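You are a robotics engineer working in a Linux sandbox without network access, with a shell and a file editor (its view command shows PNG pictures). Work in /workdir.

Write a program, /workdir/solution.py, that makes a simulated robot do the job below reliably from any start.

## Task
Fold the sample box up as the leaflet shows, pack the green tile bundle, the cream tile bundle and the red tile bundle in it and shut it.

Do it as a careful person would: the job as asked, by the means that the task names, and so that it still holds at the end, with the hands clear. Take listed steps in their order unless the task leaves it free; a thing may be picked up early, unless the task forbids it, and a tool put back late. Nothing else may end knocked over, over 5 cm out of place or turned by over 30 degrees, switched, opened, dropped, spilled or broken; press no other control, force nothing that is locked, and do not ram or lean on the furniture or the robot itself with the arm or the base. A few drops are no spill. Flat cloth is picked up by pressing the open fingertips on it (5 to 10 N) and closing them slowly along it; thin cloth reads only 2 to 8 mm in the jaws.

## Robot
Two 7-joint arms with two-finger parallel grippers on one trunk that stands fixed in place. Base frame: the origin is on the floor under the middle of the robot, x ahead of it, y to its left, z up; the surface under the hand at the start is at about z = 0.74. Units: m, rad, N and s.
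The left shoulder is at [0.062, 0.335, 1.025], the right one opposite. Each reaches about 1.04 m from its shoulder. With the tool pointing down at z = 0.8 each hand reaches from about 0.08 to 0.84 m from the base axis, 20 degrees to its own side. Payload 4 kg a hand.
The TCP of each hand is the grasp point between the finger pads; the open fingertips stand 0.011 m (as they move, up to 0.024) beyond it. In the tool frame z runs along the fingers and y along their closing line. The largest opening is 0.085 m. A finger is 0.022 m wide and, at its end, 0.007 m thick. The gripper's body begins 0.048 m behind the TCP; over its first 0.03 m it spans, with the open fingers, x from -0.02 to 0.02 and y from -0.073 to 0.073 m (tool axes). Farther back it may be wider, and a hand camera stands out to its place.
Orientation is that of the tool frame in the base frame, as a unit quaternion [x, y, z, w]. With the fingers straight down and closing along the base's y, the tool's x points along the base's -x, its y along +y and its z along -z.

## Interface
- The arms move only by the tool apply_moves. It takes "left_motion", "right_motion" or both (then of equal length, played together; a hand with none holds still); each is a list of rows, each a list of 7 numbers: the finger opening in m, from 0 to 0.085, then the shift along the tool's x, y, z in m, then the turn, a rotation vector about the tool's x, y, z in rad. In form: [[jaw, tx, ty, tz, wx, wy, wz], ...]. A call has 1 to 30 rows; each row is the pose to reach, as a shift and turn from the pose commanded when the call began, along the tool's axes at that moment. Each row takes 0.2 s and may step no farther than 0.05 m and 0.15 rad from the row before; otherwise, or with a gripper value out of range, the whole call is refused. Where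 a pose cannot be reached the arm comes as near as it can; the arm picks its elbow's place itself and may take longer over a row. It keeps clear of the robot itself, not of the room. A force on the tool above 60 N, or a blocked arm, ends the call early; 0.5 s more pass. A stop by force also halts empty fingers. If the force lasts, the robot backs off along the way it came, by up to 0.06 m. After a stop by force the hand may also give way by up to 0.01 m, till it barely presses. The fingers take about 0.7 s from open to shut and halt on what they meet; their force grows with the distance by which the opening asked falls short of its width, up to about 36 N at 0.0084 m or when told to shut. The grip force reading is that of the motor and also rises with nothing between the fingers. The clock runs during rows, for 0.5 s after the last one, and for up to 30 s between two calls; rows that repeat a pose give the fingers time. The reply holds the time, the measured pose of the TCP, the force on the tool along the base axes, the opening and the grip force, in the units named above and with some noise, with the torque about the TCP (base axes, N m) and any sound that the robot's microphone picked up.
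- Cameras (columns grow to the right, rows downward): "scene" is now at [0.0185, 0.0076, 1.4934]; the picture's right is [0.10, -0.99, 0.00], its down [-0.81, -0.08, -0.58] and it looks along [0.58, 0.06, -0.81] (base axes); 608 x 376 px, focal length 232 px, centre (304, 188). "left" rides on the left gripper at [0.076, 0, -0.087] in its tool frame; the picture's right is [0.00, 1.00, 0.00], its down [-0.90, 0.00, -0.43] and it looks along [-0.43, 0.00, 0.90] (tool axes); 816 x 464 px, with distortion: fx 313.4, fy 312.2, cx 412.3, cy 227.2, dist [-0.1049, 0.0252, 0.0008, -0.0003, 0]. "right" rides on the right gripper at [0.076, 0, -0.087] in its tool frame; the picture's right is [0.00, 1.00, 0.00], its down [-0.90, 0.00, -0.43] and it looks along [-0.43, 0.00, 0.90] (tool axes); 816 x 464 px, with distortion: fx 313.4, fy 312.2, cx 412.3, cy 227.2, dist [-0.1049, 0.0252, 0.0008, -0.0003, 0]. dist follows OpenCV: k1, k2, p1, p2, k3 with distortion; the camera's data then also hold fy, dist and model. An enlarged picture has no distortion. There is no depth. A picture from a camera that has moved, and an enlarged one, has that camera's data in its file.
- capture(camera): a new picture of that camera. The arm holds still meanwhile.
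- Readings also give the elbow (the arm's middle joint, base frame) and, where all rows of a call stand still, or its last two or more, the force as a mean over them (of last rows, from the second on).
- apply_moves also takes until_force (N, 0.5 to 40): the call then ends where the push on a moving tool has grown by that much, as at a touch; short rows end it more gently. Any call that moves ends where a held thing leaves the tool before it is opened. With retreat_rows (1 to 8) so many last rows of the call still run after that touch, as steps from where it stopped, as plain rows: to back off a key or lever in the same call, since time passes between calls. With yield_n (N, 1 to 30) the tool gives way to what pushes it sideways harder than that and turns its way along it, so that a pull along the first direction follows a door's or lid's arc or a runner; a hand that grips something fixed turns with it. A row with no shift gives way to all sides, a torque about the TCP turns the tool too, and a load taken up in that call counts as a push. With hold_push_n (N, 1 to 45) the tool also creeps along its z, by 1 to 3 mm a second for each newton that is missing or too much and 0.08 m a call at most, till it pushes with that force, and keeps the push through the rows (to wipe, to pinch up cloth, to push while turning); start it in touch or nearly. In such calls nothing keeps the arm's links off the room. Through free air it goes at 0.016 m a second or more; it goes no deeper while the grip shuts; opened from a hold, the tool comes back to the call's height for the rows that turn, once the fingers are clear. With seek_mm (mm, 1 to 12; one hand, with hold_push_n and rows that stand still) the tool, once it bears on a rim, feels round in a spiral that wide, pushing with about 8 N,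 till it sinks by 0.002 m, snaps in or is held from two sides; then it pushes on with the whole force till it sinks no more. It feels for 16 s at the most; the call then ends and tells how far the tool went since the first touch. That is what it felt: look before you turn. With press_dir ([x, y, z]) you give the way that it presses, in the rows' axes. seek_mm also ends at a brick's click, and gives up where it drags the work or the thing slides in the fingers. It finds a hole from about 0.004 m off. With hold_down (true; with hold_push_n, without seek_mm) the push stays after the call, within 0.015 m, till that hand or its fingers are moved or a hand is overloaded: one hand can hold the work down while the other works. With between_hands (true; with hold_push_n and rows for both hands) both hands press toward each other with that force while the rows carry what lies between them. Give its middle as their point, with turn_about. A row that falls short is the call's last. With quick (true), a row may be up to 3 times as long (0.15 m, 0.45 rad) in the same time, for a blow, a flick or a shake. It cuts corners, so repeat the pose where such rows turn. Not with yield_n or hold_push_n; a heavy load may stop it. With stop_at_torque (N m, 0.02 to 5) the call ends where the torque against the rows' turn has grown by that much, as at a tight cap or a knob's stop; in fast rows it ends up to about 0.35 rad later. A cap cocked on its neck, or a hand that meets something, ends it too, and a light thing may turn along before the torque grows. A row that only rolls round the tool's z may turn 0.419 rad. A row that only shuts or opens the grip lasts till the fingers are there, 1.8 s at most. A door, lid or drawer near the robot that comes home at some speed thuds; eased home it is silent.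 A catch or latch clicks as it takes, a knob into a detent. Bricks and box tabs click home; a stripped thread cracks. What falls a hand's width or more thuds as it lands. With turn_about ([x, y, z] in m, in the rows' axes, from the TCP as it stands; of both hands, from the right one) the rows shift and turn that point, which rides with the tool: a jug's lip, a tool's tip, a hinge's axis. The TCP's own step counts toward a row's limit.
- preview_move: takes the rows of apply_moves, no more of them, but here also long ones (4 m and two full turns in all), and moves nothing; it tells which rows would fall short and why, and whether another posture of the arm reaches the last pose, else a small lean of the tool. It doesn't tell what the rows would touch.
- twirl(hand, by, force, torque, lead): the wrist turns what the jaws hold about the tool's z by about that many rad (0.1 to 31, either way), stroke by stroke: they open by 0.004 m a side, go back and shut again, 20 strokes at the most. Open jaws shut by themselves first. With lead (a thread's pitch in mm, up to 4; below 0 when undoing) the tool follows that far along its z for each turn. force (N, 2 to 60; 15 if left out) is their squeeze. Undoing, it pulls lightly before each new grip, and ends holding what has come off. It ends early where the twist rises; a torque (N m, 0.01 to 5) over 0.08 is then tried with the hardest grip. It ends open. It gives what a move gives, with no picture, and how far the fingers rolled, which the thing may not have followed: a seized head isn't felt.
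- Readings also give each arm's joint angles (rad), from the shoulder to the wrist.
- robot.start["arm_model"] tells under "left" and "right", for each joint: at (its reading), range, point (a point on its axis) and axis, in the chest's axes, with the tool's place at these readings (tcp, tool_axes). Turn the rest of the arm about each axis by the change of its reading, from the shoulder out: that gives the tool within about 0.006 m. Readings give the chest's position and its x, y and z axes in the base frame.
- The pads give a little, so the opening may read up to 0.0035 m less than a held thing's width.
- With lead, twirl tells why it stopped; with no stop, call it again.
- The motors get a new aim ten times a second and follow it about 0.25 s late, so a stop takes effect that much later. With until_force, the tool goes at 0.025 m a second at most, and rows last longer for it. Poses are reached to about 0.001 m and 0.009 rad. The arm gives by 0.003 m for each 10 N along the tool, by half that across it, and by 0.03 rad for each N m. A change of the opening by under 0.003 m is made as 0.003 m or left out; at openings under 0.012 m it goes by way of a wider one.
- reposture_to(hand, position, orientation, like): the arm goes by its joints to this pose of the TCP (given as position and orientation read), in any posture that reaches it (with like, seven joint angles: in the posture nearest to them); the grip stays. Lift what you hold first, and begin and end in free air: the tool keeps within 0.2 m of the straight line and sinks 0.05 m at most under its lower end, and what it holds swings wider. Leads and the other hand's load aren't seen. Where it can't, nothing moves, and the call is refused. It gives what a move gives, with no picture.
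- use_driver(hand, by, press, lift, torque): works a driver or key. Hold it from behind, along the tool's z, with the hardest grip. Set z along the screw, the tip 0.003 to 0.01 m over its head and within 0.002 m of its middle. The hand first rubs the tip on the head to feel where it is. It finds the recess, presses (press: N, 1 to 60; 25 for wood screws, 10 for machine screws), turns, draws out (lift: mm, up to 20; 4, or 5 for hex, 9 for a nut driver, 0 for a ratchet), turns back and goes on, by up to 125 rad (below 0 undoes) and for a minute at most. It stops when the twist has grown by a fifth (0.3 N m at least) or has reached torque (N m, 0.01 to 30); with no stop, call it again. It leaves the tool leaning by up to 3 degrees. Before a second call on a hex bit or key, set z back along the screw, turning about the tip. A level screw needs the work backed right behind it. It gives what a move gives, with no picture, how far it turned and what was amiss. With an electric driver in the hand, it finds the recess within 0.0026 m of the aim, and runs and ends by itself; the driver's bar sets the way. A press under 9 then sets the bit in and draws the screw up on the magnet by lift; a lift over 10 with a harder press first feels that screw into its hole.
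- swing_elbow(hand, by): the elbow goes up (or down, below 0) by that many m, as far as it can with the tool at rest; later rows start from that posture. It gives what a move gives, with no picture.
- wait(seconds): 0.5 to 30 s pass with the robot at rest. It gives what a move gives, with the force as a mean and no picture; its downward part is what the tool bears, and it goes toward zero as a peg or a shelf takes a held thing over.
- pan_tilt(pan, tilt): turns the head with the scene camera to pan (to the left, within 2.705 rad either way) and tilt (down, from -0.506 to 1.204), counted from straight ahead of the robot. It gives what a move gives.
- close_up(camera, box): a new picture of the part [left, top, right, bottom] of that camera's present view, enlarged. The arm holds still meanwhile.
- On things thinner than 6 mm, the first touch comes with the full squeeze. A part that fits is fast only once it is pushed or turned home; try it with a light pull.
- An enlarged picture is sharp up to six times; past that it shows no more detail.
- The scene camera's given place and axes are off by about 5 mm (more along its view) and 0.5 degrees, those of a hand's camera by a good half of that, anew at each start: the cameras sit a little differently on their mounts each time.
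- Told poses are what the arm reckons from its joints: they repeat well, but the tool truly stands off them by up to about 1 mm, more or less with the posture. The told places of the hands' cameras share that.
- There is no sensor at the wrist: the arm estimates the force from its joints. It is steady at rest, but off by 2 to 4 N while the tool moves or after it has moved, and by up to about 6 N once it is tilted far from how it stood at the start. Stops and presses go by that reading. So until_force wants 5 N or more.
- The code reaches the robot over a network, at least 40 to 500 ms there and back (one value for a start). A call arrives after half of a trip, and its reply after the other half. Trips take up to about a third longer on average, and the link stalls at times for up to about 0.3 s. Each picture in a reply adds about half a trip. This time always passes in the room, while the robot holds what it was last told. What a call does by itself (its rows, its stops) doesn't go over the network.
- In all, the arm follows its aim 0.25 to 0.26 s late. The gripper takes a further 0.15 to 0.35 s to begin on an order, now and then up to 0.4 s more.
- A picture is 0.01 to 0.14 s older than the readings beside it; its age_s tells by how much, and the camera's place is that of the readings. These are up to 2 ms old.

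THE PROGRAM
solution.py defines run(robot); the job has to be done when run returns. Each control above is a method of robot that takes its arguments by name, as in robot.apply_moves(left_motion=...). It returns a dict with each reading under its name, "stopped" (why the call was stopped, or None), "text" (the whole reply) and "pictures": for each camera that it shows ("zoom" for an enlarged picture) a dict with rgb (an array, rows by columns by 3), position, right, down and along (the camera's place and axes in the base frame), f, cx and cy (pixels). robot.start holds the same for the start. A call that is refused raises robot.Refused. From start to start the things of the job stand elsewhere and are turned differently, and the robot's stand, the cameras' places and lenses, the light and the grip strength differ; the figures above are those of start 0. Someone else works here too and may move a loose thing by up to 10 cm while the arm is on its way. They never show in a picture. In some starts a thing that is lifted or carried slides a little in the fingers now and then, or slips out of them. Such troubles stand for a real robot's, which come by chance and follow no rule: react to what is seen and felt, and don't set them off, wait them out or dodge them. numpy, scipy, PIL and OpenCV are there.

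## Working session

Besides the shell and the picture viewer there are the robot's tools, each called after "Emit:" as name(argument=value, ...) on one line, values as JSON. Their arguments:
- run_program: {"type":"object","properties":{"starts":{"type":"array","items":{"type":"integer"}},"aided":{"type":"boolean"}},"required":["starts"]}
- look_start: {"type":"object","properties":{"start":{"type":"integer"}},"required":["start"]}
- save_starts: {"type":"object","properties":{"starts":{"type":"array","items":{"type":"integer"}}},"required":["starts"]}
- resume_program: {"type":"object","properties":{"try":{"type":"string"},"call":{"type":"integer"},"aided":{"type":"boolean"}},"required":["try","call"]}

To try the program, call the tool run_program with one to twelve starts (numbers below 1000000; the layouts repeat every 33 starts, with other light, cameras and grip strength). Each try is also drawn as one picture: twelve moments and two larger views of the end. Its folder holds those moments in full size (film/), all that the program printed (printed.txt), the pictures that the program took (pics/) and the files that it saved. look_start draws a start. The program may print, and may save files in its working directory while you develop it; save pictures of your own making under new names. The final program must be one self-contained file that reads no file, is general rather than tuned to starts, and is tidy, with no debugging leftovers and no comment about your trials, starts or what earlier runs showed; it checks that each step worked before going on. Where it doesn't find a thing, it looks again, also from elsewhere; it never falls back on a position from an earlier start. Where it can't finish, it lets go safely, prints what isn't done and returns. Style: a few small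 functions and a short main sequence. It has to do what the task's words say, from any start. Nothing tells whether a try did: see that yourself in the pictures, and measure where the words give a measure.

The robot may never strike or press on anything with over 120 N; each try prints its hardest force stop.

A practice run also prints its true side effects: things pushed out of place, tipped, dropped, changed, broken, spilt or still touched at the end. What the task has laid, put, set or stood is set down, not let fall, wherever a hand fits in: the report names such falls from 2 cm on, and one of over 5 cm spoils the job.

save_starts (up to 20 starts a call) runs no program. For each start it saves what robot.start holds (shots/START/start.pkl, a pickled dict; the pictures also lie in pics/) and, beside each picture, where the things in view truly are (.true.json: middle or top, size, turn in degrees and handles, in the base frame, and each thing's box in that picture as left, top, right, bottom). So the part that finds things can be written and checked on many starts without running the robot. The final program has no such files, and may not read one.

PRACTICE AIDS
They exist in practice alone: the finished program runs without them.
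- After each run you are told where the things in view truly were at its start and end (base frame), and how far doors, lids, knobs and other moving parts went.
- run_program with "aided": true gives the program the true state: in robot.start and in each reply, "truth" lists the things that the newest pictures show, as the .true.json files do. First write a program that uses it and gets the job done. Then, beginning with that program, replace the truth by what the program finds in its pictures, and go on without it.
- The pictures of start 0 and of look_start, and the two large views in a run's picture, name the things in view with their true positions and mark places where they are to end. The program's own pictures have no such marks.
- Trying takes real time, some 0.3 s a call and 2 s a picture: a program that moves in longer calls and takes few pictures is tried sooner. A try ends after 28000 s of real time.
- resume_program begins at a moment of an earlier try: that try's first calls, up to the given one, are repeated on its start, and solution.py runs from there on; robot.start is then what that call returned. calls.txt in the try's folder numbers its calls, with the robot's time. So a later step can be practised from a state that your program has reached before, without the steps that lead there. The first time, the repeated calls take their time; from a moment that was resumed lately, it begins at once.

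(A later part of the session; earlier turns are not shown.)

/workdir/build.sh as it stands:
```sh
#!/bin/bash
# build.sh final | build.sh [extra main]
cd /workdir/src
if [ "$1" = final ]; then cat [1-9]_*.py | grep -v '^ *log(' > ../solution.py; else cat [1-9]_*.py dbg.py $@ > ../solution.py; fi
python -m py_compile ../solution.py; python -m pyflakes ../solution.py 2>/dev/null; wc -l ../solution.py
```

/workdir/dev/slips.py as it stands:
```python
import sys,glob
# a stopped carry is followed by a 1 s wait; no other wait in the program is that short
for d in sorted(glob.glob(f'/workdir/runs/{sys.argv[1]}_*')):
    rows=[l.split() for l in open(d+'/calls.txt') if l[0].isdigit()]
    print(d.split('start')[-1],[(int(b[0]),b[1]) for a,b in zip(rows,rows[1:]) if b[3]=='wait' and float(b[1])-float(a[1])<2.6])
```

Emit:
resume_program(try="078_start33", call=78, aided=true)

```text
start 33: the program ran to its end; ended at 397 s after 80 calls; force stops 0; side effects: sb box front is still touched; sb box inner is still touched; picture: runs/086_start33/film.png
truly, at the start (base frame, m): sample box middle [0.551, 0.044, 0.741], turned 148.0 degrees; green tile bundle middle [0.548, 0.461, 0.749], turned -99.0 degrees; sample box inside top [0.55, 0.042, 0.743], turned 148.0 degrees; cream tile bundle middle [0.664, 0.295, 0.749], turned 109.0 degrees; red tile bundle middle [0.703, -0.345, 0.749], turned -168.0 degrees; sample box right front ear middle [0.519, 0.196, 0.741], turned to -0.0 degrees (shut 90.0, open 0.0); sample box inner wall middle [0.64, 0.188, 0.741], turned to 0.0 degrees (shut 90.0, open 0.0); sample box wall top middle [0.625, 0.164, 0.741], turned to -0.0 degrees (shut 90.0, open 0.0); sample box lid middle [0.436, -0.143, 0.741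], turned to 0.0 degrees (shut 90.0, open 0.0); sample box front wall middle [0.61, 0.139, 0.741], turned to -0.0 degrees (shut 90.0, open 0.0); sample box right lid wing middle [0.352, -0.095, 0.741], turned to 0.0 degrees (shut 90.0, open 0.0); sample box left lid wing middle [0.516, -0.196, 0.741], turned to 0.0 degrees (shut 90.0, open 0.0); sample box back wall middle [0.492, -0.052, 0.741], turned to -0.0 degrees (shut 90.0, open 0.0); sample box lid flap middle [0.382, -0.23, 0.741], turned to 0.0 degrees (shut 90.0, open 0.0); sample box right side middle [0.459, 0.1, 0.741], turned to -0.0 degrees (shut 90.0, open 0.0); sample box right back ear middle [0.401, 0.005, 0.741], turned to 0.0 degrees (shut 90.0, open 0.0)
truly, at the end (base frame, m): sample box middle [0.421, 0.069, 0.741], turned 180.0 degrees; green tile bundle middle [0.548, 0.461, 0.749], turned -99.0 degrees; sample box inside top [0.421, 0.067, 0.743], turned 180.0 degrees; cream tile bundle middle [0.664, 0.295, 0.749], turned 109.0 degrees; red tile bundle middle [0.703, -0.345, 0.749], turned -168.0 degrees; sample box wall top middle [0.421, 0.152, 0.793], turned to 82.1 degrees (shut 90.0, open 0.0); sample box inner wall middle [0.421, 0.149, 0.768], turned to 98.4 degrees (shut 90.0, open 0.0); sample box front wall middle [0.421, 0.155, 0.767], turned to 89.6 degrees (shut 90.0, open 0.0); sample box left front ear middle [0.473, 0.152, 0.767], turned to 89.6 degrees (shut 90.0, open 0.0); sample box right front ear middle [0.369, 0.152, 0.767], turned to 89.6 degrees (shut 90.0, open 0.0); sample box lid flap middle [0.42, -0.204, 0.885], turned to 1.4 degrees (shut 90.0, open 0.0); sample box left side middle [0.502, 0.069, 0.767], turned to 90.0 degrees (shut 90.0, open 0.0);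 sample box right side middle [0.339, 0.069, 0.767], turned to 90.0 degrees (shut 90.0, open 0.0); sample box lid middle [0.42, -0.123, 0.822], turned to -0.5 degrees (shut 90.0, open 0.0); sample box back wall middle [0.421, -0.038, 0.757], turned to 37.9 degrees (shut 90.0, open 0.0); sample box left lid wing middle [0.517, -0.126, 0.825], turned to 1.1 degrees (shut 90.0, open 0.0)
truly, parts that move: sample box right front ear turns from 90 (shut) to 0 (open) degrees: -0 at the start, -0 to 90 on the way, 89.6 at the end; sample box inner wall turns from 90 (shut) to 0 (open) degrees: 0 at the start, 0 to 108 on the way, 98.4 at the end; sample box wall top turns from 90 (shut) to 0 (open) degrees: -0 at the start, -0 to 98.4 on the way, 82.1 at the end; sample box lid turns from 90 (shut) to 0 (open) degrees: 0 at the start, -0.7 to 11.9 on the way, -0.5 at the end; sample box front wall turns from 90 (shut) to 0 (open) degrees: -0 at the start, -0.2 to 90.4 on the way, 89.6 at the end; sample box right lid wing turns from 90 (shut) to 0 (open) degrees: 0 at the start, 0 to 0.1 on the way, 0.1 at the end; sample box left lid wing turns from 90 (shut) to 0 (open) degrees: 0 at the start, 0 to 1.2 on the way, 1.1 at the end; sample box back wall turns from 90 (shut) to 0 (open) degrees: -0 at the start, -1.7 to 90.2 on the way, 37.9 at the end
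front and back done
```

```bash
cd /workdir && cat runs/086_start33/log.txt | head -60
```

```text
box [422.   70.   -1.6] [340.5  20.6 757.9]
204 lifted 2.7: LBE=-18 LFE=86 LS=89 RBE=-21 RFE=87 RS=70 @[423  69 -90  12] green@[548 461 749] cream@[664 295 749]
   ! 212 stopped in row 13 (right hand): the force on the tool changed by as much as was asked; the commanded pose now lies on the row's line, as far along as the tool got
212 slipped 2.7: FW=9 IW=6 RS=82 WT=8 @[423  60 -91   0]
218 resync right [-1.7 -7.3  1.1]: FW=0 IW=1 WT=2 @[422  54 -91   0]
   off {'left': ([1.1, -0.1, 1.0], 0.3), 'right': ([0.0, 0.0, 0.0], 0.0)}
224 pinched side 2.7: RS=90 @[423  56 -90   0]
   ! 227 stopped in row 10 (right hand): the held thing left the tool; the commanded pose is now the measured one
228 lifted 0.0: RS=75 @[431  55 -89   0]
   off {'left': ([-0.2, -0.0, -0.2], 0.3), 'right': ([-0.2, -0.6, -0.0], 0.2)}
236 pinched side 2.7: RS=90 @[422  54 -90   0]
240 lifted 2.7: RS=64 @[418  54 -90  18]
   J 247 right [0.85, 0.61, -0.01, 2.15, -0.41, 0.12, -2.01] [338  19 755]
247 lowered: FW=13 IW=7 RS=82 WT=8 @[423  54 -90   0]
252 raised: FW=72 IW=4 LFE=88 WT=6 F4/7
258 top: FW=89 IW=11 RFE=90 RS=90 WT=69 F6/7
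265 drooped: IW=60 LFE=90 WT=98 @[423  57 -90   0] F8/5
276 squeezed 9.5: IW=108 WT=72 @[422  63 -89   0] F12/9
   off {'left': ([-0.8, 0.1, 0.2], 0.1), 'right': ([-0.7, 1.4, 2.1], 0.9)}
279 free: IW=101 WT=78 @[421  57 -89   0]
   ~ 282 heard: click, click
282 pressed: IW=98 WT=81 F16/4
290 pinched front wall 9.5: @[422  63 -89   0] F13/8
   off {'left': ([-0.2, 0.3, 1.0], 0.1), 'right': ([-0.3, -0.5, 0.5], 0.2)}
304 ear started: LBE=48 @[420  70 -90   0]
   off {'left': ([0.1, -0.0, 0.9], 0.4), 'right': ([-0.2, -0.5, 0.4], 0.1)}
307 ear left: LBE=25
318 ear started: RBE=52 F1/7
   off {'left': ([-0.1, 0.1, 0.7], 0.4), 'right': ([0.1, -0.5, 0.3], 0.3)}
321 ear left: RBE=28
340 ear over 2: LBE=148
342 ear: LBE=88
   J 344 right [0.33, 0.63, -0.45, 2.31, -0.14, 0.03, -0.53] [298 -30 758]
359 ear over 5: RBE=143
362 ear: RBE=85
365 lifted 9.5: BW=-2
374 lowered: LID=5 F8/6
379 raised: LID=12 FL=2
396 back wall: BW=38 LID=-0 F8/4
```

```bash
cd /workdir && ./build.sh final && awk 'length>120' solution.py | wc -l; grep -n "log(" solution.py; cp solution.py final_087.py; cp -r src src_backup_087
```

```text
1243 ../solution.py
0
349:    red, green, blue = np.moveaxis(np.log(rgb + 12), -1, 0)
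```

Emit:
run_program(starts=[256,251,231,232,233,234,235,236,237,238,239])

```text
start 256: the program ran to its end; ended at 765 s after 280 calls; force stops 0; side effects: none; picture: runs/087_start256/film.png
truly, at the start (base frame, m): sample box middle [0.61, 0.013, 0.741], turned -160.0 degrees; green tile bundle middle [0.669, 0.279, 0.749], turned -53.0 degrees; sample box inside top [0.611, 0.012, 0.743], turned -160.0 degrees; cream tile bundle middle [0.554, 0.417, 0.749], turned -36.0 degrees; red tile bundle middle [0.503, -0.413, 0.749], turned 114.0 degrees; sample box right back ear middle [0.548, -0.128, 0.741], turned to 0.0 degrees (shut 90.0, open 0.0); sample box right side middle [0.509, -0.023, 0.741], turned to -0.0 degrees (shut 90.0, open 0.0); sample box back wall middle [0.649, -0.092, 0.741], turned to -0.0 degrees (shut 90.0, open 0.0); sample box right lid wing middle [0.596, -0.229, 0.741], turned to 0.0 degrees (shut 90.0, open 0.0); sample box lid middle [0.685, -0.193, 0.741], turned to 0.0 degrees (shut 90.0, open 0.0); sample box right front ear middle [0.471, 0.082, 0.741], turned to -0.0 degrees (shut 90.0, open 0.0); sample box left back ear middle [0.749, -0.055, 0.741], turned to 0.0 degrees (shut 90.0, open 0.0); sample box inner wall middle [0.552, 0.173, 0.741], turned to -0.0 degrees (shut 90.0, open 0.0); sample box front wall middle [0.571, 0.119, 0.741], turned to -0.0 degrees (shut 90.0, open 0.0); sample box left side middle [0.711, 0.05, 0.741], turned to -0.0 degrees (shut 90.0, open 0.0); sample box wall top middle [0.562, 0.146, 0.741], turned to -0.0 degrees (shut 90.0, open 0.0)
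truly, at the end (base frame, m): sample box middle [0.478, 0.071, 0.741], turned 180.0 degrees; green tile bundle middle [0.508, 0.092, 0.752], turned -90.0 degrees; sample box inside top [0.478, 0.069, 0.743], turned 180.0 degrees; cream tile bundle middle [0.448, 0.092, 0.752], turned -90.0 degrees
truly, parts that move: sample box right back ear turns from 90 (shut) to 0 (open) degrees: 0 at the start, -40.5 to 146.1 on the way, 89.5 at the end; sample box right side turns from 90 (shut) to 0 (open) degrees: -0 at the start, -0.1 to 149.7 on the way, 89.6 at the end; sample box back wall turns from 90 (shut) to 0 (open) degrees: -0 at the start, -1.7 to 90.5 on the way, 88.2 at the end; sample box right lid wing turns from 90 (shut) to 0 (open) degrees: 0 at the start, -0.2 to 161.3 on the way, 94.8 at the end; sample box lid turns from 90 (shut) to 0 (open) degrees: 0 at the start, -2.1 to 93.5 on the way, 93.5 at the end; sample box right front ear turns from 90 (shut) to 0 (open) degrees: -0 at the start, -40.6 to 148.2 on the way, 89.6 at the end; sample box left back ear turns from 90 (shut) to 0 (open) degrees: 0 at the start, -27.9 to 146.5 on the way, 89.5 at the end; sample box inner wall turns from 90 (shut) to 0 (open) degrees: -0 at the start, -0 to 107.6 on the way, 88.5 at the end
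The box is folded, packed and shut.

start 251: the program ran to its end; ended at 659 s after 267 calls; force stops 0; side effects: none; picture: runs/087_start251/film.png
truly, at the start (base frame, m): sample box middle [0.596, -0.074, 0.741], turned 146.0 degrees; green tile bundle middle [0.669, 0.221, 0.749], turned 24.0 degrees; sample box inside top [0.595, -0.076, 0.743], turned 146.0 degrees; cream tile bundle middle [0.52, 0.178, 0.749], turned 11.0 degrees; red tile bundle middle [0.662, -0.466, 0.749], turned -61.0 degrees; sample box lid middle [0.474, -0.257, 0.741], turned to -0.0 degrees (shut 90.0, open 0.0); sample box lid flap middle [0.418, -0.342, 0.741], turned to 0.0 degrees (shut 90.0, open 0.0); sample box left lid wing middle [0.553, -0.313, 0.741], turned to 0.0 degrees (shut 90.0, open 0.0); sample box right lid wing middle [0.392, -0.206, 0.741], turned to 0.0 degrees (shut 90.0, open 0.0); sample box back wall middle [0.534, -0.168, 0.741], turned to -0.0 degrees (shut 90.0, open 0.0); sample box right front ear middle [0.569, 0.079, 0.741], turned to -0.0 degrees (shut 90.0, open 0.0); sample box right side middle [0.507, -0.015, 0.741], turned to 0.0 degrees (shut 90.0, open 0.0); sample box left back ear middle [0.623, -0.227, 0.741], turned to 0.0 degrees (shut 90.0, open 0.0); sample box right back ear middle [0.445, -0.108, 0.741], turned to 0.0 degrees (shut 90.0, open 0.0); sample box front wall middle [0.658, 0.019, 0.741], turned to -0.0 degrees (shut 90.0, open 0.0); sample box wall top middle [0.674, 0.043, 0.741], turned to -0.0 degrees (shut 90.0, open 0.0)
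truly, at the end (base frame, m): sample box middle [0.527, 0.071, 0.741], turned -180.0 degrees; green tile bundle middle [0.555, 0.092, 0.752], turned 0.0 degrees; sample box inside top [0.527, 0.069, 0.743], turned -180.0 degrees; cream tile bundle middle [0.495, 0.092, 0.752], turned 0.0 degrees
truly, parts that move: sample box lid turns from 90 (shut) to 0 (open) degrees: -0 at the start, -2 to 93.8 on the way, 93.8 at the end; sample box lid flap turns from 90 (shut) to 0 (open) degrees: 0 at the start, 0 to 99.8 on the way, 86 at the end; sample box left lid wing turns from 90 (shut) to 0 (open) degrees: 0 at the start, 0 to 155.9 on the way, 92.7 at the end; sample box right lid wing turns from 90 (shut) to 0 (open) degrees: 0 at the start, 0 to 159.6 on the way, 94.6 at the end; sample box back wall turns from 90 (shut) to 0 (open) degrees: -0 at the start, -1.8 to 90.5 on the way, 87.6 at the end; sample box right front ear turns from 90 (shut) to 0 (open) degrees: -0 at the start, -28 to 146.9 on the way, 89.6 at the end; sample box right side turns from 90 (shut) to 0 (open) degrees: 0 at the start, 0 to 146.8 on the way, 89.7 at the end; sample box left back ear turns from 90 (shut) to 0 (open) degrees: 0 at the start, -27.9 to 144.3 on the way, 89.4 at the end
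The box is folded, packed and shut.

start 231: the program ran to its end; ended at 623 s after 243 calls; force stops 0; side effects: none; picture: runs/087_start231/film.png
truly, at the start (base frame, m): sample box middle [0.551, 0.044, 0.741], turned 148.0 degrees; green tile bundle middle [0.548, 0.461, 0.749], turned -99.0 degrees; sample box inside top [0.55, 0.042, 0.743], turned 148.0 degrees; cream tile bundle middle [0.664, 0.295, 0.749], turned 109.0 degrees; red tile bundle middle [0.703, -0.346, 0.749], turned -168.0 degrees; sample box left back ear middle [0.583, -0.108, 0.741], turned to 0.0 degrees (shut 90.0, open 0.0); sample box back wall middle [0.492, -0.052, 0.741], turned to -0.0 degrees (shut 90.0, open 0.0); sample box left lid wing middle [0.516, -0.197, 0.741], turned to 0.0 degrees (shut 90.0, open 0.0); sample box lid middle [0.436, -0.143, 0.741], turned to 0.0 degrees (shut 90.0, open 0.0); sample box left side middle [0.642, -0.012, 0.741], turned to -0.0 degrees (shut 90.0, open 0.0); sample box right back ear middle [0.401, 0.005, 0.741], turned to 0.0 degrees (shut 90.0, open 0.0); sample box right lid wing middle [0.352, -0.095, 0.741], turned to 0.0 degrees (shut 90.0, open 0.0); sample box lid flap middle [0.382, -0.23, 0.741], turned to 0.0 degrees (shut 90.0, open 0.0); sample box right front ear middle [0.519, 0.196, 0.741], turned to -0.0 degrees (shut 90.0, open 0.0); sample box right side middle [0.459, 0.1, 0.741], turned to -0.0 degrees (shut 90.0, open 0.0); sample box left front ear middle [0.701, 0.083, 0.741], turned to -0.0 degrees (shut 90.0, open 0.0)
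truly, at the end (base frame, m): sample box middle [0.425, 0.071, 0.741], turned -180.0 degrees; green tile bundle middle [0.461, 0.093, 0.752], turned -90.0 degrees; sample box inside top [0.425, 0.069, 0.743], turned -180.0 degrees; cream tile bundle middle [0.401, 0.093, 0.752], turned 90.0 degrees
truly, parts that move: sample box left back ear turns from 90 (shut) to 0 (open) degrees: 0 at the start, -28.3 to 144.4 on the way, 89.5 at the end; sample box back wall turns from 90 (shut) to 0 (open) degrees: -0 at the start, -1.7 to 90.5 on the way, 87.7 at the end; sample box left lid wing turns from 90 (shut) to 0 (open) degrees: 0 at the start, -0.1 to 158.4 on the way, 93.7 at the end; sample box lid turns from 90 (shut) to 0 (open) degrees: 0 at the start, -2 to 94.6 on the way, 94.6 at the end; sample box left side turns from 90 (shut) to 0 (open) degrees: -0 at the start, -0 to 146.9 on the way, 89.5 at the end; sample box right back ear turns from 90 (shut) to 0 (open) degrees: 0 at the start, -35.9 to 145.4 on the way, 89.5 at the end; sample box right lid wing turns from 90 (shut) to 0 (open) degrees: 0 at the start, 0 to 160.8 on the way, 95.2 at the end; sample box lid flap turns from 90 (shut) to 0 (open) degrees: 0 at the start, 0 to 99.9 on the way, 85.1 at the end
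The box is folded, packed and shut.

start 232: the program ran to its end; ended at 707 s after 277 calls; force stops 0; side effects: none; picture: runs/087_start232/film.png
truly, at the start (base frame, m): sample box middle [0.614, -0.001, 0.741], turned 153.0 degrees; green tile bundle middle [0.511, 0.194, 0.749], turned -178.0 degrees; sample box inside top [0.613, -0.003, 0.743], turned 153.0 degrees; cream tile bundle middle [0.583, 0.326, 0.749], turned -127.0 degrees; red tile bundle middle [0.772, -0.51, 0.749], turned 148.0 degrees; sample box lid flap middle [0.466, -0.287, 0.741], turned to 0.0 degrees (shut 90.0, open 0.0); sample box lid middle [0.513, -0.196, 0.741], turned to 0.0 degrees (shut 90.0, open 0.0); sample box right lid wing middle [0.426, -0.154, 0.741], turned to 0.0 degrees (shut 90.0, open 0.0); sample box left lid wing middle [0.597, -0.244, 0.741], turned to 0.0 degrees (shut 90.0, open 0.0); sample box back wall middle [0.562, -0.101, 0.741], turned to -0.0 degrees (shut 90.0, open 0.0); sample box right back ear middle [0.468, -0.051, 0.741], turned to 0.0 degrees (shut 90.0, open 0.0); sample box left back ear middle [0.658, -0.15, 0.741], turned to 0.0 degrees (shut 90.0, open 0.0); sample box right front ear middle [0.571, 0.148, 0.741], turned to -0.0 degrees (shut 90.0, open 0.0); sample box right side middle [0.519, 0.048, 0.741], turned to -0.0 degrees (shut 90.0, open 0.0); sample box left side middle [0.709, -0.051, 0.741], turned to -0.0 degrees (shut 90.0, open 0.0); sample box inner wall middle [0.692, 0.149, 0.741], turned to -0.0 degrees (shut 90.0, open 0.0)
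truly, at the end (base frame, m): sample box middle [0.524, 0.07, 0.741], turned 180.0 degrees; green tile bundle middle [0.556, 0.093, 0.752], turned -180.0 degrees; sample box inside top [0.524, 0.068, 0.743], turned 180.0 degrees; cream tile bundle middle [0.492, 0.092, 0.752], turned -90.0 degrees
truly, parts that move: sample box lid flap turns from 90 (shut) to 0 (open) degrees: 0 at the start, 0 to 101.6 on the way, 85.7 at the end; sample box lid turns from 90 (shut) to 0 (open) degrees: 0 at the start, -2.5 to 94.1 on the way, 94.1 at the end; sample box right lid wing turns from 90 (shut) to 0 (open) degrees: 0 at the start, 0 to 159.3 on the way, 94.5 at the end; sample box left lid wing turns from 90 (shut) to 0 (open) degrees: 0 at the start, 0 to 157.6 on the way, 93.9 at the end; sample box back wall turns from 90 (shut) to 0 (open) degrees: -0 at the start, -1.8 to 90.5 on the way, 87.9 at the end; sample box right back ear turns from 90 (shut) to 0 (open) degrees: 0 at the start, -27.9 to 147.9 on the way, 89.5 at the end; sample box left back ear turns from 90 (shut) to 0 (open) degrees: 0 at the start, -27.9 to 144.8 on the way, 89.5 at the end; sample box right front ear turns from 90 (shut) to 0 (open) degrees: -0 at the start, -27.9 to 146.4 on the way, 89.6 at the end
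The box is folded, packed and shut.

start 233: the program ran to its end; ended at 655 s after 252 calls; force stops 0; side effects: none; picture: runs/087_start233/film.png
truly, at the start (base frame, m): sample box middle [0.612, 0.021, 0.741], turned 45.0 degrees; green tile bundle middle [0.724, 0.412, 0.749], turned -120.0 degrees; sample box inside top [0.61, 0.023, 0.743], turned 45.0 degrees; cream tile bundle middle [0.886, 0.205, 0.749], turned -5.0 degrees; red tile bundle middle [0.734, -0.358, 0.749], turned -16.0 degrees; sample box right lid wing middle [0.524, 0.248, 0.741], turned to 0.0 degrees (shut 90.0, open 0.0); sample box left side middle [0.535, -0.054, 0.741], turned to 0.0 degrees (shut 90.0, open 0.0); sample box left front ear middle [0.615, -0.134, 0.741], turned to -0.0 degrees (shut 90.0, open 0.0); sample box lid middle [0.457, 0.177, 0.741], turned to -0.0 degrees (shut 90.0, open 0.0); sample box right back ear middle [0.609, 0.176, 0.741], turned to 0.0 degrees (shut 90.0, open 0.0); sample box lid flap middle [0.385, 0.25, 0.741], turned to -0.0 degrees (shut 90.0, open 0.0); sample box left back ear middle [0.457, 0.026, 0.741], turned to 0.0 degrees (shut 90.0, open 0.0); sample box front wall middle [0.691, -0.058, 0.741], turned to -0.0 degrees (shut 90.0, open 0.0); sample box back wall middle [0.533, 0.101, 0.741], turned to -0.0 degrees (shut 90.0, open 0.0); sample box wall top middle [0.711, -0.079, 0.741], turned to -0.0 degrees (shut 90.0, open 0.0); sample box inner wall middle [0.731, -0.099, 0.741], turned to 0.0 degrees (shut 90.0, open 0.0)
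truly, at the end (base frame, m): sample box middle [0.526, -0.071, 0.741], turned 0.0 degrees; green tile bundle middle [0.556, -0.093, 0.752], turned -91.0 degrees; sample box inside top [0.526, -0.069, 0.743], turned 0.0 degrees; cream tile bundle middle [0.495, -0.093, 0.752], turned 0.0 degrees
truly, parts that move: sample box right lid wing turns from 90 (shut) to 0 (open) degrees: 0 at the start, -0.4 to 156.9 on the way, 93.5 at the end; sample box left side turns from 90 (shut) to 0 (open) degrees: 0 at the start, 0 to 146.7 on the way, 89.8 at the end; sample box left front ear turns from 90 (shut) to 0 (open) degrees: -0 at the start, -27.9 to 148 on the way, 89.6 at the end; sample box lid turns from 90 (shut) to 0 (open) degrees: -0 at the start, -2 to 94.6 on the way, 94.6 at the end; sample box right back ear turns from 90 (shut) to 0 (open) degrees: 0 at the start, -27.9 to 144.4 on the way, 89.5 at the end; sample box lid flap turns from 90 (shut) to 0 (open) degrees: -0 at the start, -0 to 101.1 on the way, 85.2 at the end; sample box left back ear turns from 90 (shut) to 0 (open) degrees: 0 at the start, -27.9 to 146.5 on the way, 89.5 at the end; sample box front wall turns from 90 (shut) to 0 (open) degrees: -0 at the start, -0 to 90.6 on the way, 89.4 at the end
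The box is folded, packed and shut.

start 234: the program ran to its end; ended at 734 s after 259 calls; force stops 0; side effects: none; picture: runs/087_start234/film.png
truly, at the start (base frame, m): sample box middle [0.668, 0.13, 0.741], turned 157.0 degrees; green tile bundle middle [0.704, 0.44, 0.749], turned -3.0 degrees; sample box inside top [0.667, 0.129, 0.743], turned 157.0 degrees; cream tile bundle middle [0.838, 0.299, 0.749], turned 130.0 degrees; red tile bundle middle [0.552, -0.32, 0.749], turned -48.0 degrees; sample box lid flap middle [0.544, -0.167, 0.741], turned to 0.0 degrees (shut 90.0, open 0.0); sample box lid middle [0.583, -0.072, 0.741], turned to 0.0 degrees (shut 90.0, open 0.0); sample box right lid wing middle [0.493, -0.038, 0.741], turned to 0.0 degrees (shut 90.0, open 0.0); sample box left lid wing middle [0.672, -0.113, 0.741], turned to 0.0 degrees (shut 90.0, open 0.0); sample box back wall middle [0.625, 0.026, 0.741], turned to -0.0 degrees (shut 90.0, open 0.0); sample box right front ear middle [0.612, 0.275, 0.741], turned to -0.0 degrees (shut 90.0, open 0.0); sample box right back ear middle [0.526, 0.068, 0.741], turned to 0.0 degrees (shut 90.0, open 0.0); sample box left back ear middle [0.724, -0.014, 0.741], turned to 0.0 degrees (shut 90.0, open 0.0); sample box right side middle [0.569, 0.171, 0.741], turned to -0.0 degrees (shut 90.0, open 0.0); sample box inner wall middle [0.733, 0.287, 0.741], turned to -0.0 degrees (shut 90.0, open 0.0); sample box wall top middle [0.722, 0.26, 0.741], turned to -0.0 degrees (shut 90.0, open 0.0)
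truly, at the end (base frame, m): sample box middle [0.519, 0.072, 0.741], turned 180.0 degrees; green tile bundle middle [0.551, 0.093, 0.752], turned 0.0 degrees; sample box inside top [0.519, 0.071, 0.743], turned 180.0 degrees; cream tile bundle middle [0.49, 0.092, 0.752], turned 90.0 degrees
truly, parts that move: sample box lid flap turns from 90 (shut) to 0 (open) degrees: 0 at the start, 0 to 99.7 on the way, 85.9 at the end; sample box lid turns from 90 (shut) to 0 (open) degrees: 0 at the start, -1.6 to 94 on the way, 94 at the end; sample box right lid wing turns from 90 (shut) to 0 (open) degrees: 0 at the start, 0 to 158.8 on the way, 94.3 at the end; sample box left lid wing turns from 90 (shut) to 0 (open) degrees: 0 at the start, -0.2 to 156.1 on the way, 92.5 at the end; sample box back wall turns from 90 (shut) to 0 (open) degrees: -0 at the start, -1.7 to 90.5 on the way, 87.9 at the end; sample box right front ear turns from 90 (shut) to 0 (open) degrees: -0 at the start, -27.9 to 146.1 on the way, 89.6 at the end; sample box right back ear turns from 90 (shut) to 0 (open) degrees: 0 at the start, -27.9 to 145.1 on the way, 89.5 at the end; sample box left back ear turns from 90 (shut) to 0 (open) degrees: 0 at the start, -27.9 to 143.6 on the way, 89.5 at the end
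The box is folded, packed and shut.

start 235: the program ran to its end; ended at 706 s after 274 calls; force stops 0; side effects: none; picture: runs/087_start235/film.png
truly, at the start (base frame, m): sample box middle [0.542, 0.135, 0.741], turned 170.0 degrees; green tile bundle middle [0.569, 0.418, 0.749], turned 132.0 degrees; sample box inside top [0.541, 0.133, 0.743], turned 170.0 degrees; cream tile bundle middle [0.633, 0.523, 0.749], turned 109.0 degrees; red tile bundle middle [0.621, -0.32, 0.749], turned -107.0 degrees; sample box inner wall middle [0.571, 0.302, 0.741], turned to -0.0 degrees (shut 90.0, open 0.0); sample box right front ear middle [0.456, 0.265, 0.741], turned to -0.0 degrees (shut 90.0, open 0.0); sample box right lid wing middle [0.407, -0.067, 0.741], turned to 0.0 degrees (shut 90.0, open 0.0); sample box lid middle [0.503, -0.081, 0.741], turned to 0.0 degrees (shut 90.0, open 0.0); sample box wall top middle [0.566, 0.274, 0.741], turned to -0.0 degrees (shut 90.0, open 0.0); sample box front wall middle [0.561, 0.246, 0.741], turned to -0.0 degrees (shut 90.0, open 0.0); sample box lid flap middle [0.485, -0.182, 0.741], turned to 0.0 degrees (shut 90.0, open 0.0); sample box back wall middle [0.522, 0.025, 0.741], turned to -0.0 degrees (shut 90.0, open 0.0); sample box right back ear middle [0.417, 0.044, 0.741], turned to 0.0 degrees (shut 90.0, open 0.0); sample box left lid wing middle [0.598, -0.101, 0.741], turned to 0.0 degrees (shut 90.0, open 0.0); sample box left back ear middle [0.628, 0.006, 0.741], turned to 0.0 degrees (shut 90.0, open 0.0)
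truly, at the end (base frame, m): sample box middle [0.477, 0.072, 0.741], turned 180.0 degrees; green tile bundle middle [0.506, 0.093, 0.752], turned 90.0 degrees; sample box inside top [0.477, 0.07, 0.743], turned 180.0 degrees; cream tile bundle middle [0.446, 0.092, 0.752], turned 90.0 degrees
truly, parts that move: sample box inner wall turns from 90 (shut) to 0 (open) degrees: -0 at the start, -0 to 108.3 on the way, 88.8 at the end; sample box right front ear turns from 90 (shut) to 0 (open) degrees: -0 at the start, -34 to 146.1 on the way, 89.6 at the end; sample box right lid wing turns from 90 (shut) to 0 (open) degrees: 0 at the start, 0 to 158.8 on the way, 94.3 at the end; sample box lid turns from 90 (shut) to 0 (open) degrees: 0 at the start, -1.6 to 94.5 on the way, 94.5 at the end; sample box wall top turns from 90 (shut) to 0 (open) degrees: -0 at the start, -0 to 98.1 on the way, 90.4 at the end; sample box front wall turns from 90 (shut) to 0 (open) degrees: -0 at the start, -0 to 90.6 on the way, 89.4 at the end; sample box lid flap turns from 90 (shut) to 0 (open) degrees: 0 at the start, 0 to 100 on the way, 85.3 at the end; sample box back wall turns from 90 (shut) to 0 (open) degrees: -0 at the start, -1.8 to 90.5 on the way, 87.7 at the end
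The box is folded, packed and shut.

start 236: the program ran to its end; ended at 694 s after 275 calls; force stops 0; side effects: none; picture: runs/087_start236/film.png
truly, at the start (base frame, m): sample box middle [0.659, -0.008, 0.741], turned 3.0 degrees; green tile bundle middle [0.6, 0.468, 0.749], turned -20.0 degrees; sample box inside top [0.659, -0.006, 0.743], turned 3.0 degrees; cream tile bundle middle [0.745, 0.443, 0.749], turned -166.0 degrees; red tile bundle middle [0.773, -0.304, 0.749], turned -90.0 degrees; sample box left front ear middle [0.557, -0.125, 0.741], turned to -0.0 degrees (shut 90.0, open 0.0); sample box left side middle [0.552, -0.012, 0.741], turned to -0.0 degrees (shut 90.0, open 0.0); sample box front wall middle [0.664, -0.12, 0.741], turned to -0.0 degrees (shut 90.0, open 0.0); sample box wall top middle [0.666, -0.149, 0.741], turned to -0.0 degrees (shut 90.0, open 0.0); sample box inner wall middle [0.667, -0.177, 0.741], turned to -0.0 degrees (shut 90.0, open 0.0); sample box lid flap middle [0.645, 0.314, 0.741], turned to 0.0 degrees (shut 90.0, open 0.0); sample box left back ear middle [0.548, 0.099, 0.741], turned to 0.0 degrees (shut 90.0, open 0.0); sample box left lid wing middle [0.553, 0.211, 0.741], turned to 0.0 degrees (shut 90.0, open 0.0); sample box right front ear middle [0.771, -0.115, 0.741], turned to -0.0 degrees (shut 90.0, open 0.0); sample box lid middle [0.65, 0.212, 0.741], turned to 0.0 degrees (shut 90.0, open 0.0); sample box back wall middle [0.654, 0.105, 0.741], turned to -0.0 degrees (shut 90.0, open 0.0)
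truly, at the end (base frame, m): sample box middle [0.522, -0.07, 0.741], turned 0.0 degrees; green tile bundle middle [0.557, -0.092, 0.752], turned 0.0 degrees; sample box inside top [0.522, -0.069, 0.743], turned 0.0 degrees; cream tile bundle middle [0.496, -0.093, 0.752], turned 180.0 degrees
truly, parts that move: sample box left front ear turns from 90 (shut) to 0 (open) degrees: -0 at the start, -38.5 to 151.1 on the way, 89.6 at the end; sample box left side turns from 90 (shut) to 0 (open) degrees: -0 at the start, -0.1 to 149.2 on the way, 89.6 at the end; sample box front wall turns from 90 (shut) to 0 (open) degrees: -0 at the start, -0 to 90.6 on the way, 89.4 at the end; sample box wall top turns from 90 (shut) to 0 (open) degrees: -0 at the start, -0 to 98.3 on the way, 89.9 at the end; sample box inner wall turns from 90 (shut) to 0 (open) degrees: -0 at the start, -0 to 107.7 on the way, 89.3 at the end; sample box lid flap turns from 90 (shut) to 0 (open) degrees: 0 at the start, 0 to 99.9 on the way, 87.4 at the end; sample box left back ear turns from 90 (shut) to 0 (open) degrees: 0 at the start, -38.4 to 144.6 on the way, 89.5 at the end; sample box left lid wing turns from 90 (shut) to 0 (open) degrees: 0 at the start, 0 to 161.9 on the way, 94.9 at the end
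The box is folded, packed and shut.

start 237: the program ran to its end; ended at 690 s after 269 calls; force stops 0; side effects: none; picture: runs/087_start237/film.png
truly, at the start (base frame, m): sample box middle [0.6, 0.118, 0.741], turned -167.0 degrees; green tile bundle middle [0.602, 0.345, 0.749], turned -165.0 degrees; sample box inside top [0.601, 0.116, 0.743], turned -167.0 degrees; cream tile bundle middle [0.812, 0.347, 0.749], turned 64.0 degrees; red tile bundle middle [0.645, -0.297, 0.749], turned 133.0 degrees; sample box right lid wing middle [0.554, -0.121, 0.741], turned to 0.0 degrees (shut 90.0, open 0.0); sample box inner wall middle [0.563, 0.283, 0.741], turned to -0.0 degrees (shut 90.0, open 0.0); sample box wall top middle [0.57, 0.256, 0.741], turned to -0.0 degrees (shut 90.0, open 0.0); sample box right back ear middle [0.52, -0.015, 0.741], turned to 0.0 degrees (shut 90.0, open 0.0); sample box right front ear middle [0.471, 0.204, 0.741], turned to -0.0 degrees (shut 90.0, open 0.0); sample box lid middle [0.648, -0.096, 0.741], turned to 0.0 degrees (shut 90.0, open 0.0); sample box front wall middle [0.576, 0.227, 0.741], turned to -0.0 degrees (shut 90.0, open 0.0); sample box lid flap middle [0.67, -0.196, 0.741], turned to 0.0 degrees (shut 90.0, open 0.0); sample box back wall middle [0.625, 0.008, 0.741], turned to -0.0 degrees (shut 90.0, open 0.0); sample box left front ear middle [0.68, 0.251, 0.741], turned to -0.0 degrees (shut 90.0, open 0.0); sample box right side middle [0.496, 0.095, 0.741], turned to -0.0 degrees (shut 90.0, open 0.0)
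truly, at the end (base frame, m): sample box middle [0.522, 0.071, 0.741], turned -180.0 degrees; green tile bundle middle [0.555, 0.093, 0.752], turned -180.0 degrees; sample box inside top [0.522, 0.069, 0.743], turned -180.0 degrees; cream tile bundle middle [0.495, 0.093, 0.752], turned 90.0 degrees
truly, parts that move: sample box right lid wing turns from 90 (shut) to 0 (open) degrees: 0 at the start, -0.3 to 160.5 on the way, 94.5 at the end; sample box inner wall turns from 90 (shut) to 0 (open) degrees: -0 at the start, -0 to 108.2 on the way, 89.4 at the end; sample box wall top turns from 90 (shut) to 0 (open) degrees: -0 at the start, -0 to 98 on the way, 89.8 at the end; sample box right back ear turns from 90 (shut) to 0 (open) degrees: 0 at the start, -28.2 to 145.8 on the way, 89.4 at the end; sample box right front ear turns from 90 (shut) to 0 (open) degrees: -0 at the start, -28.2 to 150.3 on the way, 89.6 at the end; sample box lid turns from 90 (shut) to 0 (open) degrees: 0 at the start, -2 to 93.7 on the way, 93.7 at the end; sample box front wall turns from 90 (shut) to 0 (open) degrees: -0 at the start, -0 to 90.7 on the way, 89.4 at the end; sample box lid flap turns from 90 (shut) to 0 (open) degrees: 0 at the start, 0 to 101.2 on the way, 86 at the end
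The box is folded, packed and shut.

start 238: the program ran to its end; ended at 664 s after 269 calls; force stops 0; side effects: none; picture: runs/087_start238/film.png
truly, at the start (base frame, m): sample box middle [0.57, 0.118, 0.741], turned 177.0 degrees; green tile bundle middle [0.436, 0.445, 0.749], turned -169.0 degrees; sample box inside top [0.57, 0.116, 0.743], turned 177.0 degrees; cream tile bundle middle [0.699, 0.339, 0.749], turned 15.0 degrees; red tile bundle middle [0.713, -0.296, 0.749], turned 161.0 degrees; sample box inner wall middle [0.579, 0.287, 0.741], turned to -0.0 degrees (shut 90.0, open 0.0); sample box right front ear middle [0.469, 0.236, 0.741], turned to -0.0 degrees (shut 90.0, open 0.0); sample box wall top middle [0.578, 0.259, 0.741], turned to -0.0 degrees (shut 90.0, open 0.0); sample box front wall middle [0.576, 0.23, 0.741], turned to -0.0 degrees (shut 90.0, open 0.0); sample box right lid wing middle [0.461, -0.099, 0.741], turned to 0.0 degrees (shut 90.0, open 0.0); sample box lid middle [0.558, -0.101, 0.741], turned to 0.0 degrees (shut 90.0, open 0.0); sample box right back ear middle [0.457, 0.012, 0.741], turned to 0.0 degrees (shut 90.0, open 0.0); sample box lid flap middle [0.552, -0.203, 0.741], turned to 0.0 degrees (shut 90.0, open 0.0); sample box back wall middle [0.564, 0.006, 0.741], turned to -0.0 degrees (shut 90.0, open 0.0); sample box left front ear middle [0.683, 0.224, 0.741], turned to -0.0 degrees (shut 90.0, open 0.0); sample box right side middle [0.463, 0.124, 0.741], turned to -0.0 degrees (shut 90.0, open 0.0)
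truly, at the end (base frame, m): sample box middle [0.474, 0.071, 0.741], turned -180.0 degrees; green tile bundle middle [0.506, 0.095, 0.752], turned -179.0 degrees; sample box inside top [0.474, 0.069, 0.743], turned -180.0 degrees; cream tile bundle middle [0.445, 0.092, 0.752], turned 0.0 degrees
truly, parts that move: sample box inner wall turns from 90 (shut) to 0 (open) degrees: -0 at the start, -0 to 109 on the way, 90.4 at the end; sample box right front ear turns from 90 (shut) to 0 (open) degrees: -0 at the start, -29.1 to 148.8 on the way, 89.6 at the end; sample box wall top turns from 90 (shut) to 0 (open) degrees: -0 at the start, -0 to 98.3 on the way, 88.8 at the end; sample box front wall turns from 90 (shut) to 0 (open) degrees: -0 at the start, -0 to 90.6 on the way, 89.4 at the end; sample box right lid wing turns from 90 (shut) to 0 (open) degrees: 0 at the start, 0 to 159.9 on the way, 94.6 at the end; sample box lid turns from 90 (shut) to 0 (open) degrees: 0 at the start, -2.2 to 94.4 on the way, 94.4 at the end; sample box right back ear turns from 90 (shut) to 0 (open) degrees: 0 at the start, -29 to 147 on the way, 89.5 at the end; sample box lid flap turns from 90 (shut) to 0 (open) degrees: 0 at the start, 0 to 100.8 on the way, 85.3 at the end
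The box is folded, packed and shut.

start 239: the program ran to its end; ended at 681 s after 271 calls; force stops 0; side effects: none; picture: runs/087_start239/film.png
truly, at the start (base frame, m): sample box middle [0.601, 0.153, 0.741], turned 172.0 degrees; green tile bundle middle [0.595, 0.399, 0.749], turned 60.0 degrees; sample box inside top [0.601, 0.151, 0.743], turned 172.0 degrees; cream tile bundle middle [0.787, 0.341, 0.749], turned 2.0 degrees; red tile bundle middle [0.587, -0.241, 0.749], turned -177.0 degrees; sample box right lid wing middle [0.476, -0.055, 0.741], turned to 0.0 degrees (shut 90.0, open 0.0); sample box right back ear middle [0.48, 0.056, 0.741], turned to 0.0 degrees (shut 90.0, open 0.0); sample box lid middle [0.572, -0.065, 0.741], turned to 0.0 degrees (shut 90.0, open 0.0); sample box lid flap middle [0.558, -0.166, 0.741], turned to 0.0 degrees (shut 90.0, open 0.0); sample box back wall middle [0.586, 0.041, 0.741], turned to -0.0 degrees (shut 90.0, open 0.0); sample box right front ear middle [0.51, 0.278, 0.741], turned to -0.0 degrees (shut 90.0, open 0.0); sample box left lid wing middle [0.667, -0.081, 0.741], turned to 0.0 degrees (shut 90.0, open 0.0); sample box right side middle [0.495, 0.167, 0.741], turned to -0.0 degrees (shut 90.0, open 0.0); sample box inner wall middle [0.623, 0.321, 0.741], turned to -0.0 degrees (shut 90.0, open 0.0); sample box wall top middle [0.62, 0.293, 0.741], turned to -0.0 degrees (shut 90.0, open 0.0); sample box left back ear middle [0.692, 0.028, 0.741], turned to 0.0 degrees (shut 90.0, open 0.0)
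truly, at the end (base frame, m): sample box middle [0.524, 0.071, 0.741], turned -180.0 degrees; green tile bundle middle [0.551, 0.093, 0.752], turned 90.0 degrees; sample box inside top [0.524, 0.069, 0.743], turned -180.0 degrees; cream tile bundle middle [0.492, 0.093, 0.752], turned 0.0 degrees
truly, parts that move: sample box right lid wing turns from 90 (shut) to 0 (open) degrees: 0 at the start, 0 to 160.2 on the way, 94.6 at the end; sample box right back ear turns from 90 (shut) to 0 (open) degrees: 0 at the start, -27.9 to 146.6 on the way, 89.5 at the end; sample box lid turns from 90 (shut) to 0 (open) degrees: 0 at the start, -2 to 94.3 on the way, 94.3 at the end; sample box lid flap turns from 90 (shut) to 0 (open) degrees: 0 at the start, 0 to 101.3 on the way, 85.5 at the end; sample box back wall turns from 90 (shut) to 0 (open) degrees: -0 at the start, -1.8 to 90.5 on the way, 87.7 at the end; sample box right front ear turns from 90 (shut) to 0 (open) degrees: -0 at the start, -27.9 to 147.1 on the way, 89.6 at the end; sample box left lid wing turns from 90 (shut) to 0 (open) degrees: 0 at the start, -0.1 to 158.7 on the way, 94.4 at the end; sample box right side turns from 90 (shut) to 0 (open) degrees: -0 at the start, -0 to 146.8 on the way, 89.7 at the end
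The box is folded, packed and shut.
```

```bash
cd /workdir && python dev/ends.py 087; python dev/slips.py 087; cat dev/ends.py | head -30
```

```text
231 []
232 []
233 []
234 []
235 []
236 []
237 []
238 []
239 []
251 []
256 []
import sys,glob,re,numpy as np,cv2
rows=[]
for d in sorted(glob.glob(f'/workdir/runs/{sys.argv[1]}_*')):
    pics=sorted(glob.glob(d+'/pics/*.png'))
    hand=[p for p in pics if 'scene' not in p][-1]; scene=[p for p in pics if 'scene' in p][-1]
    a=cv2.resize(cv2.imread(hand)[:,130:690],(240,200)); b=cv2.resize(cv2.imread(scene)[90:250,210:402],(240,200))
    cv2.putText(a,d.split('start')[-1],(4,18),0,0.6,(0,255,255),2)
    rows.append(np.hstack([a,b]))
while len(rows)%3: rows.append(rows[0]*0)
cv2.imwrite(f'/workdir/dev/ends_{sys.argv[1]}.png',np.vstack([np.hstack(rows[i:i+3]) for i in range(0,len(rows),3)]))
```

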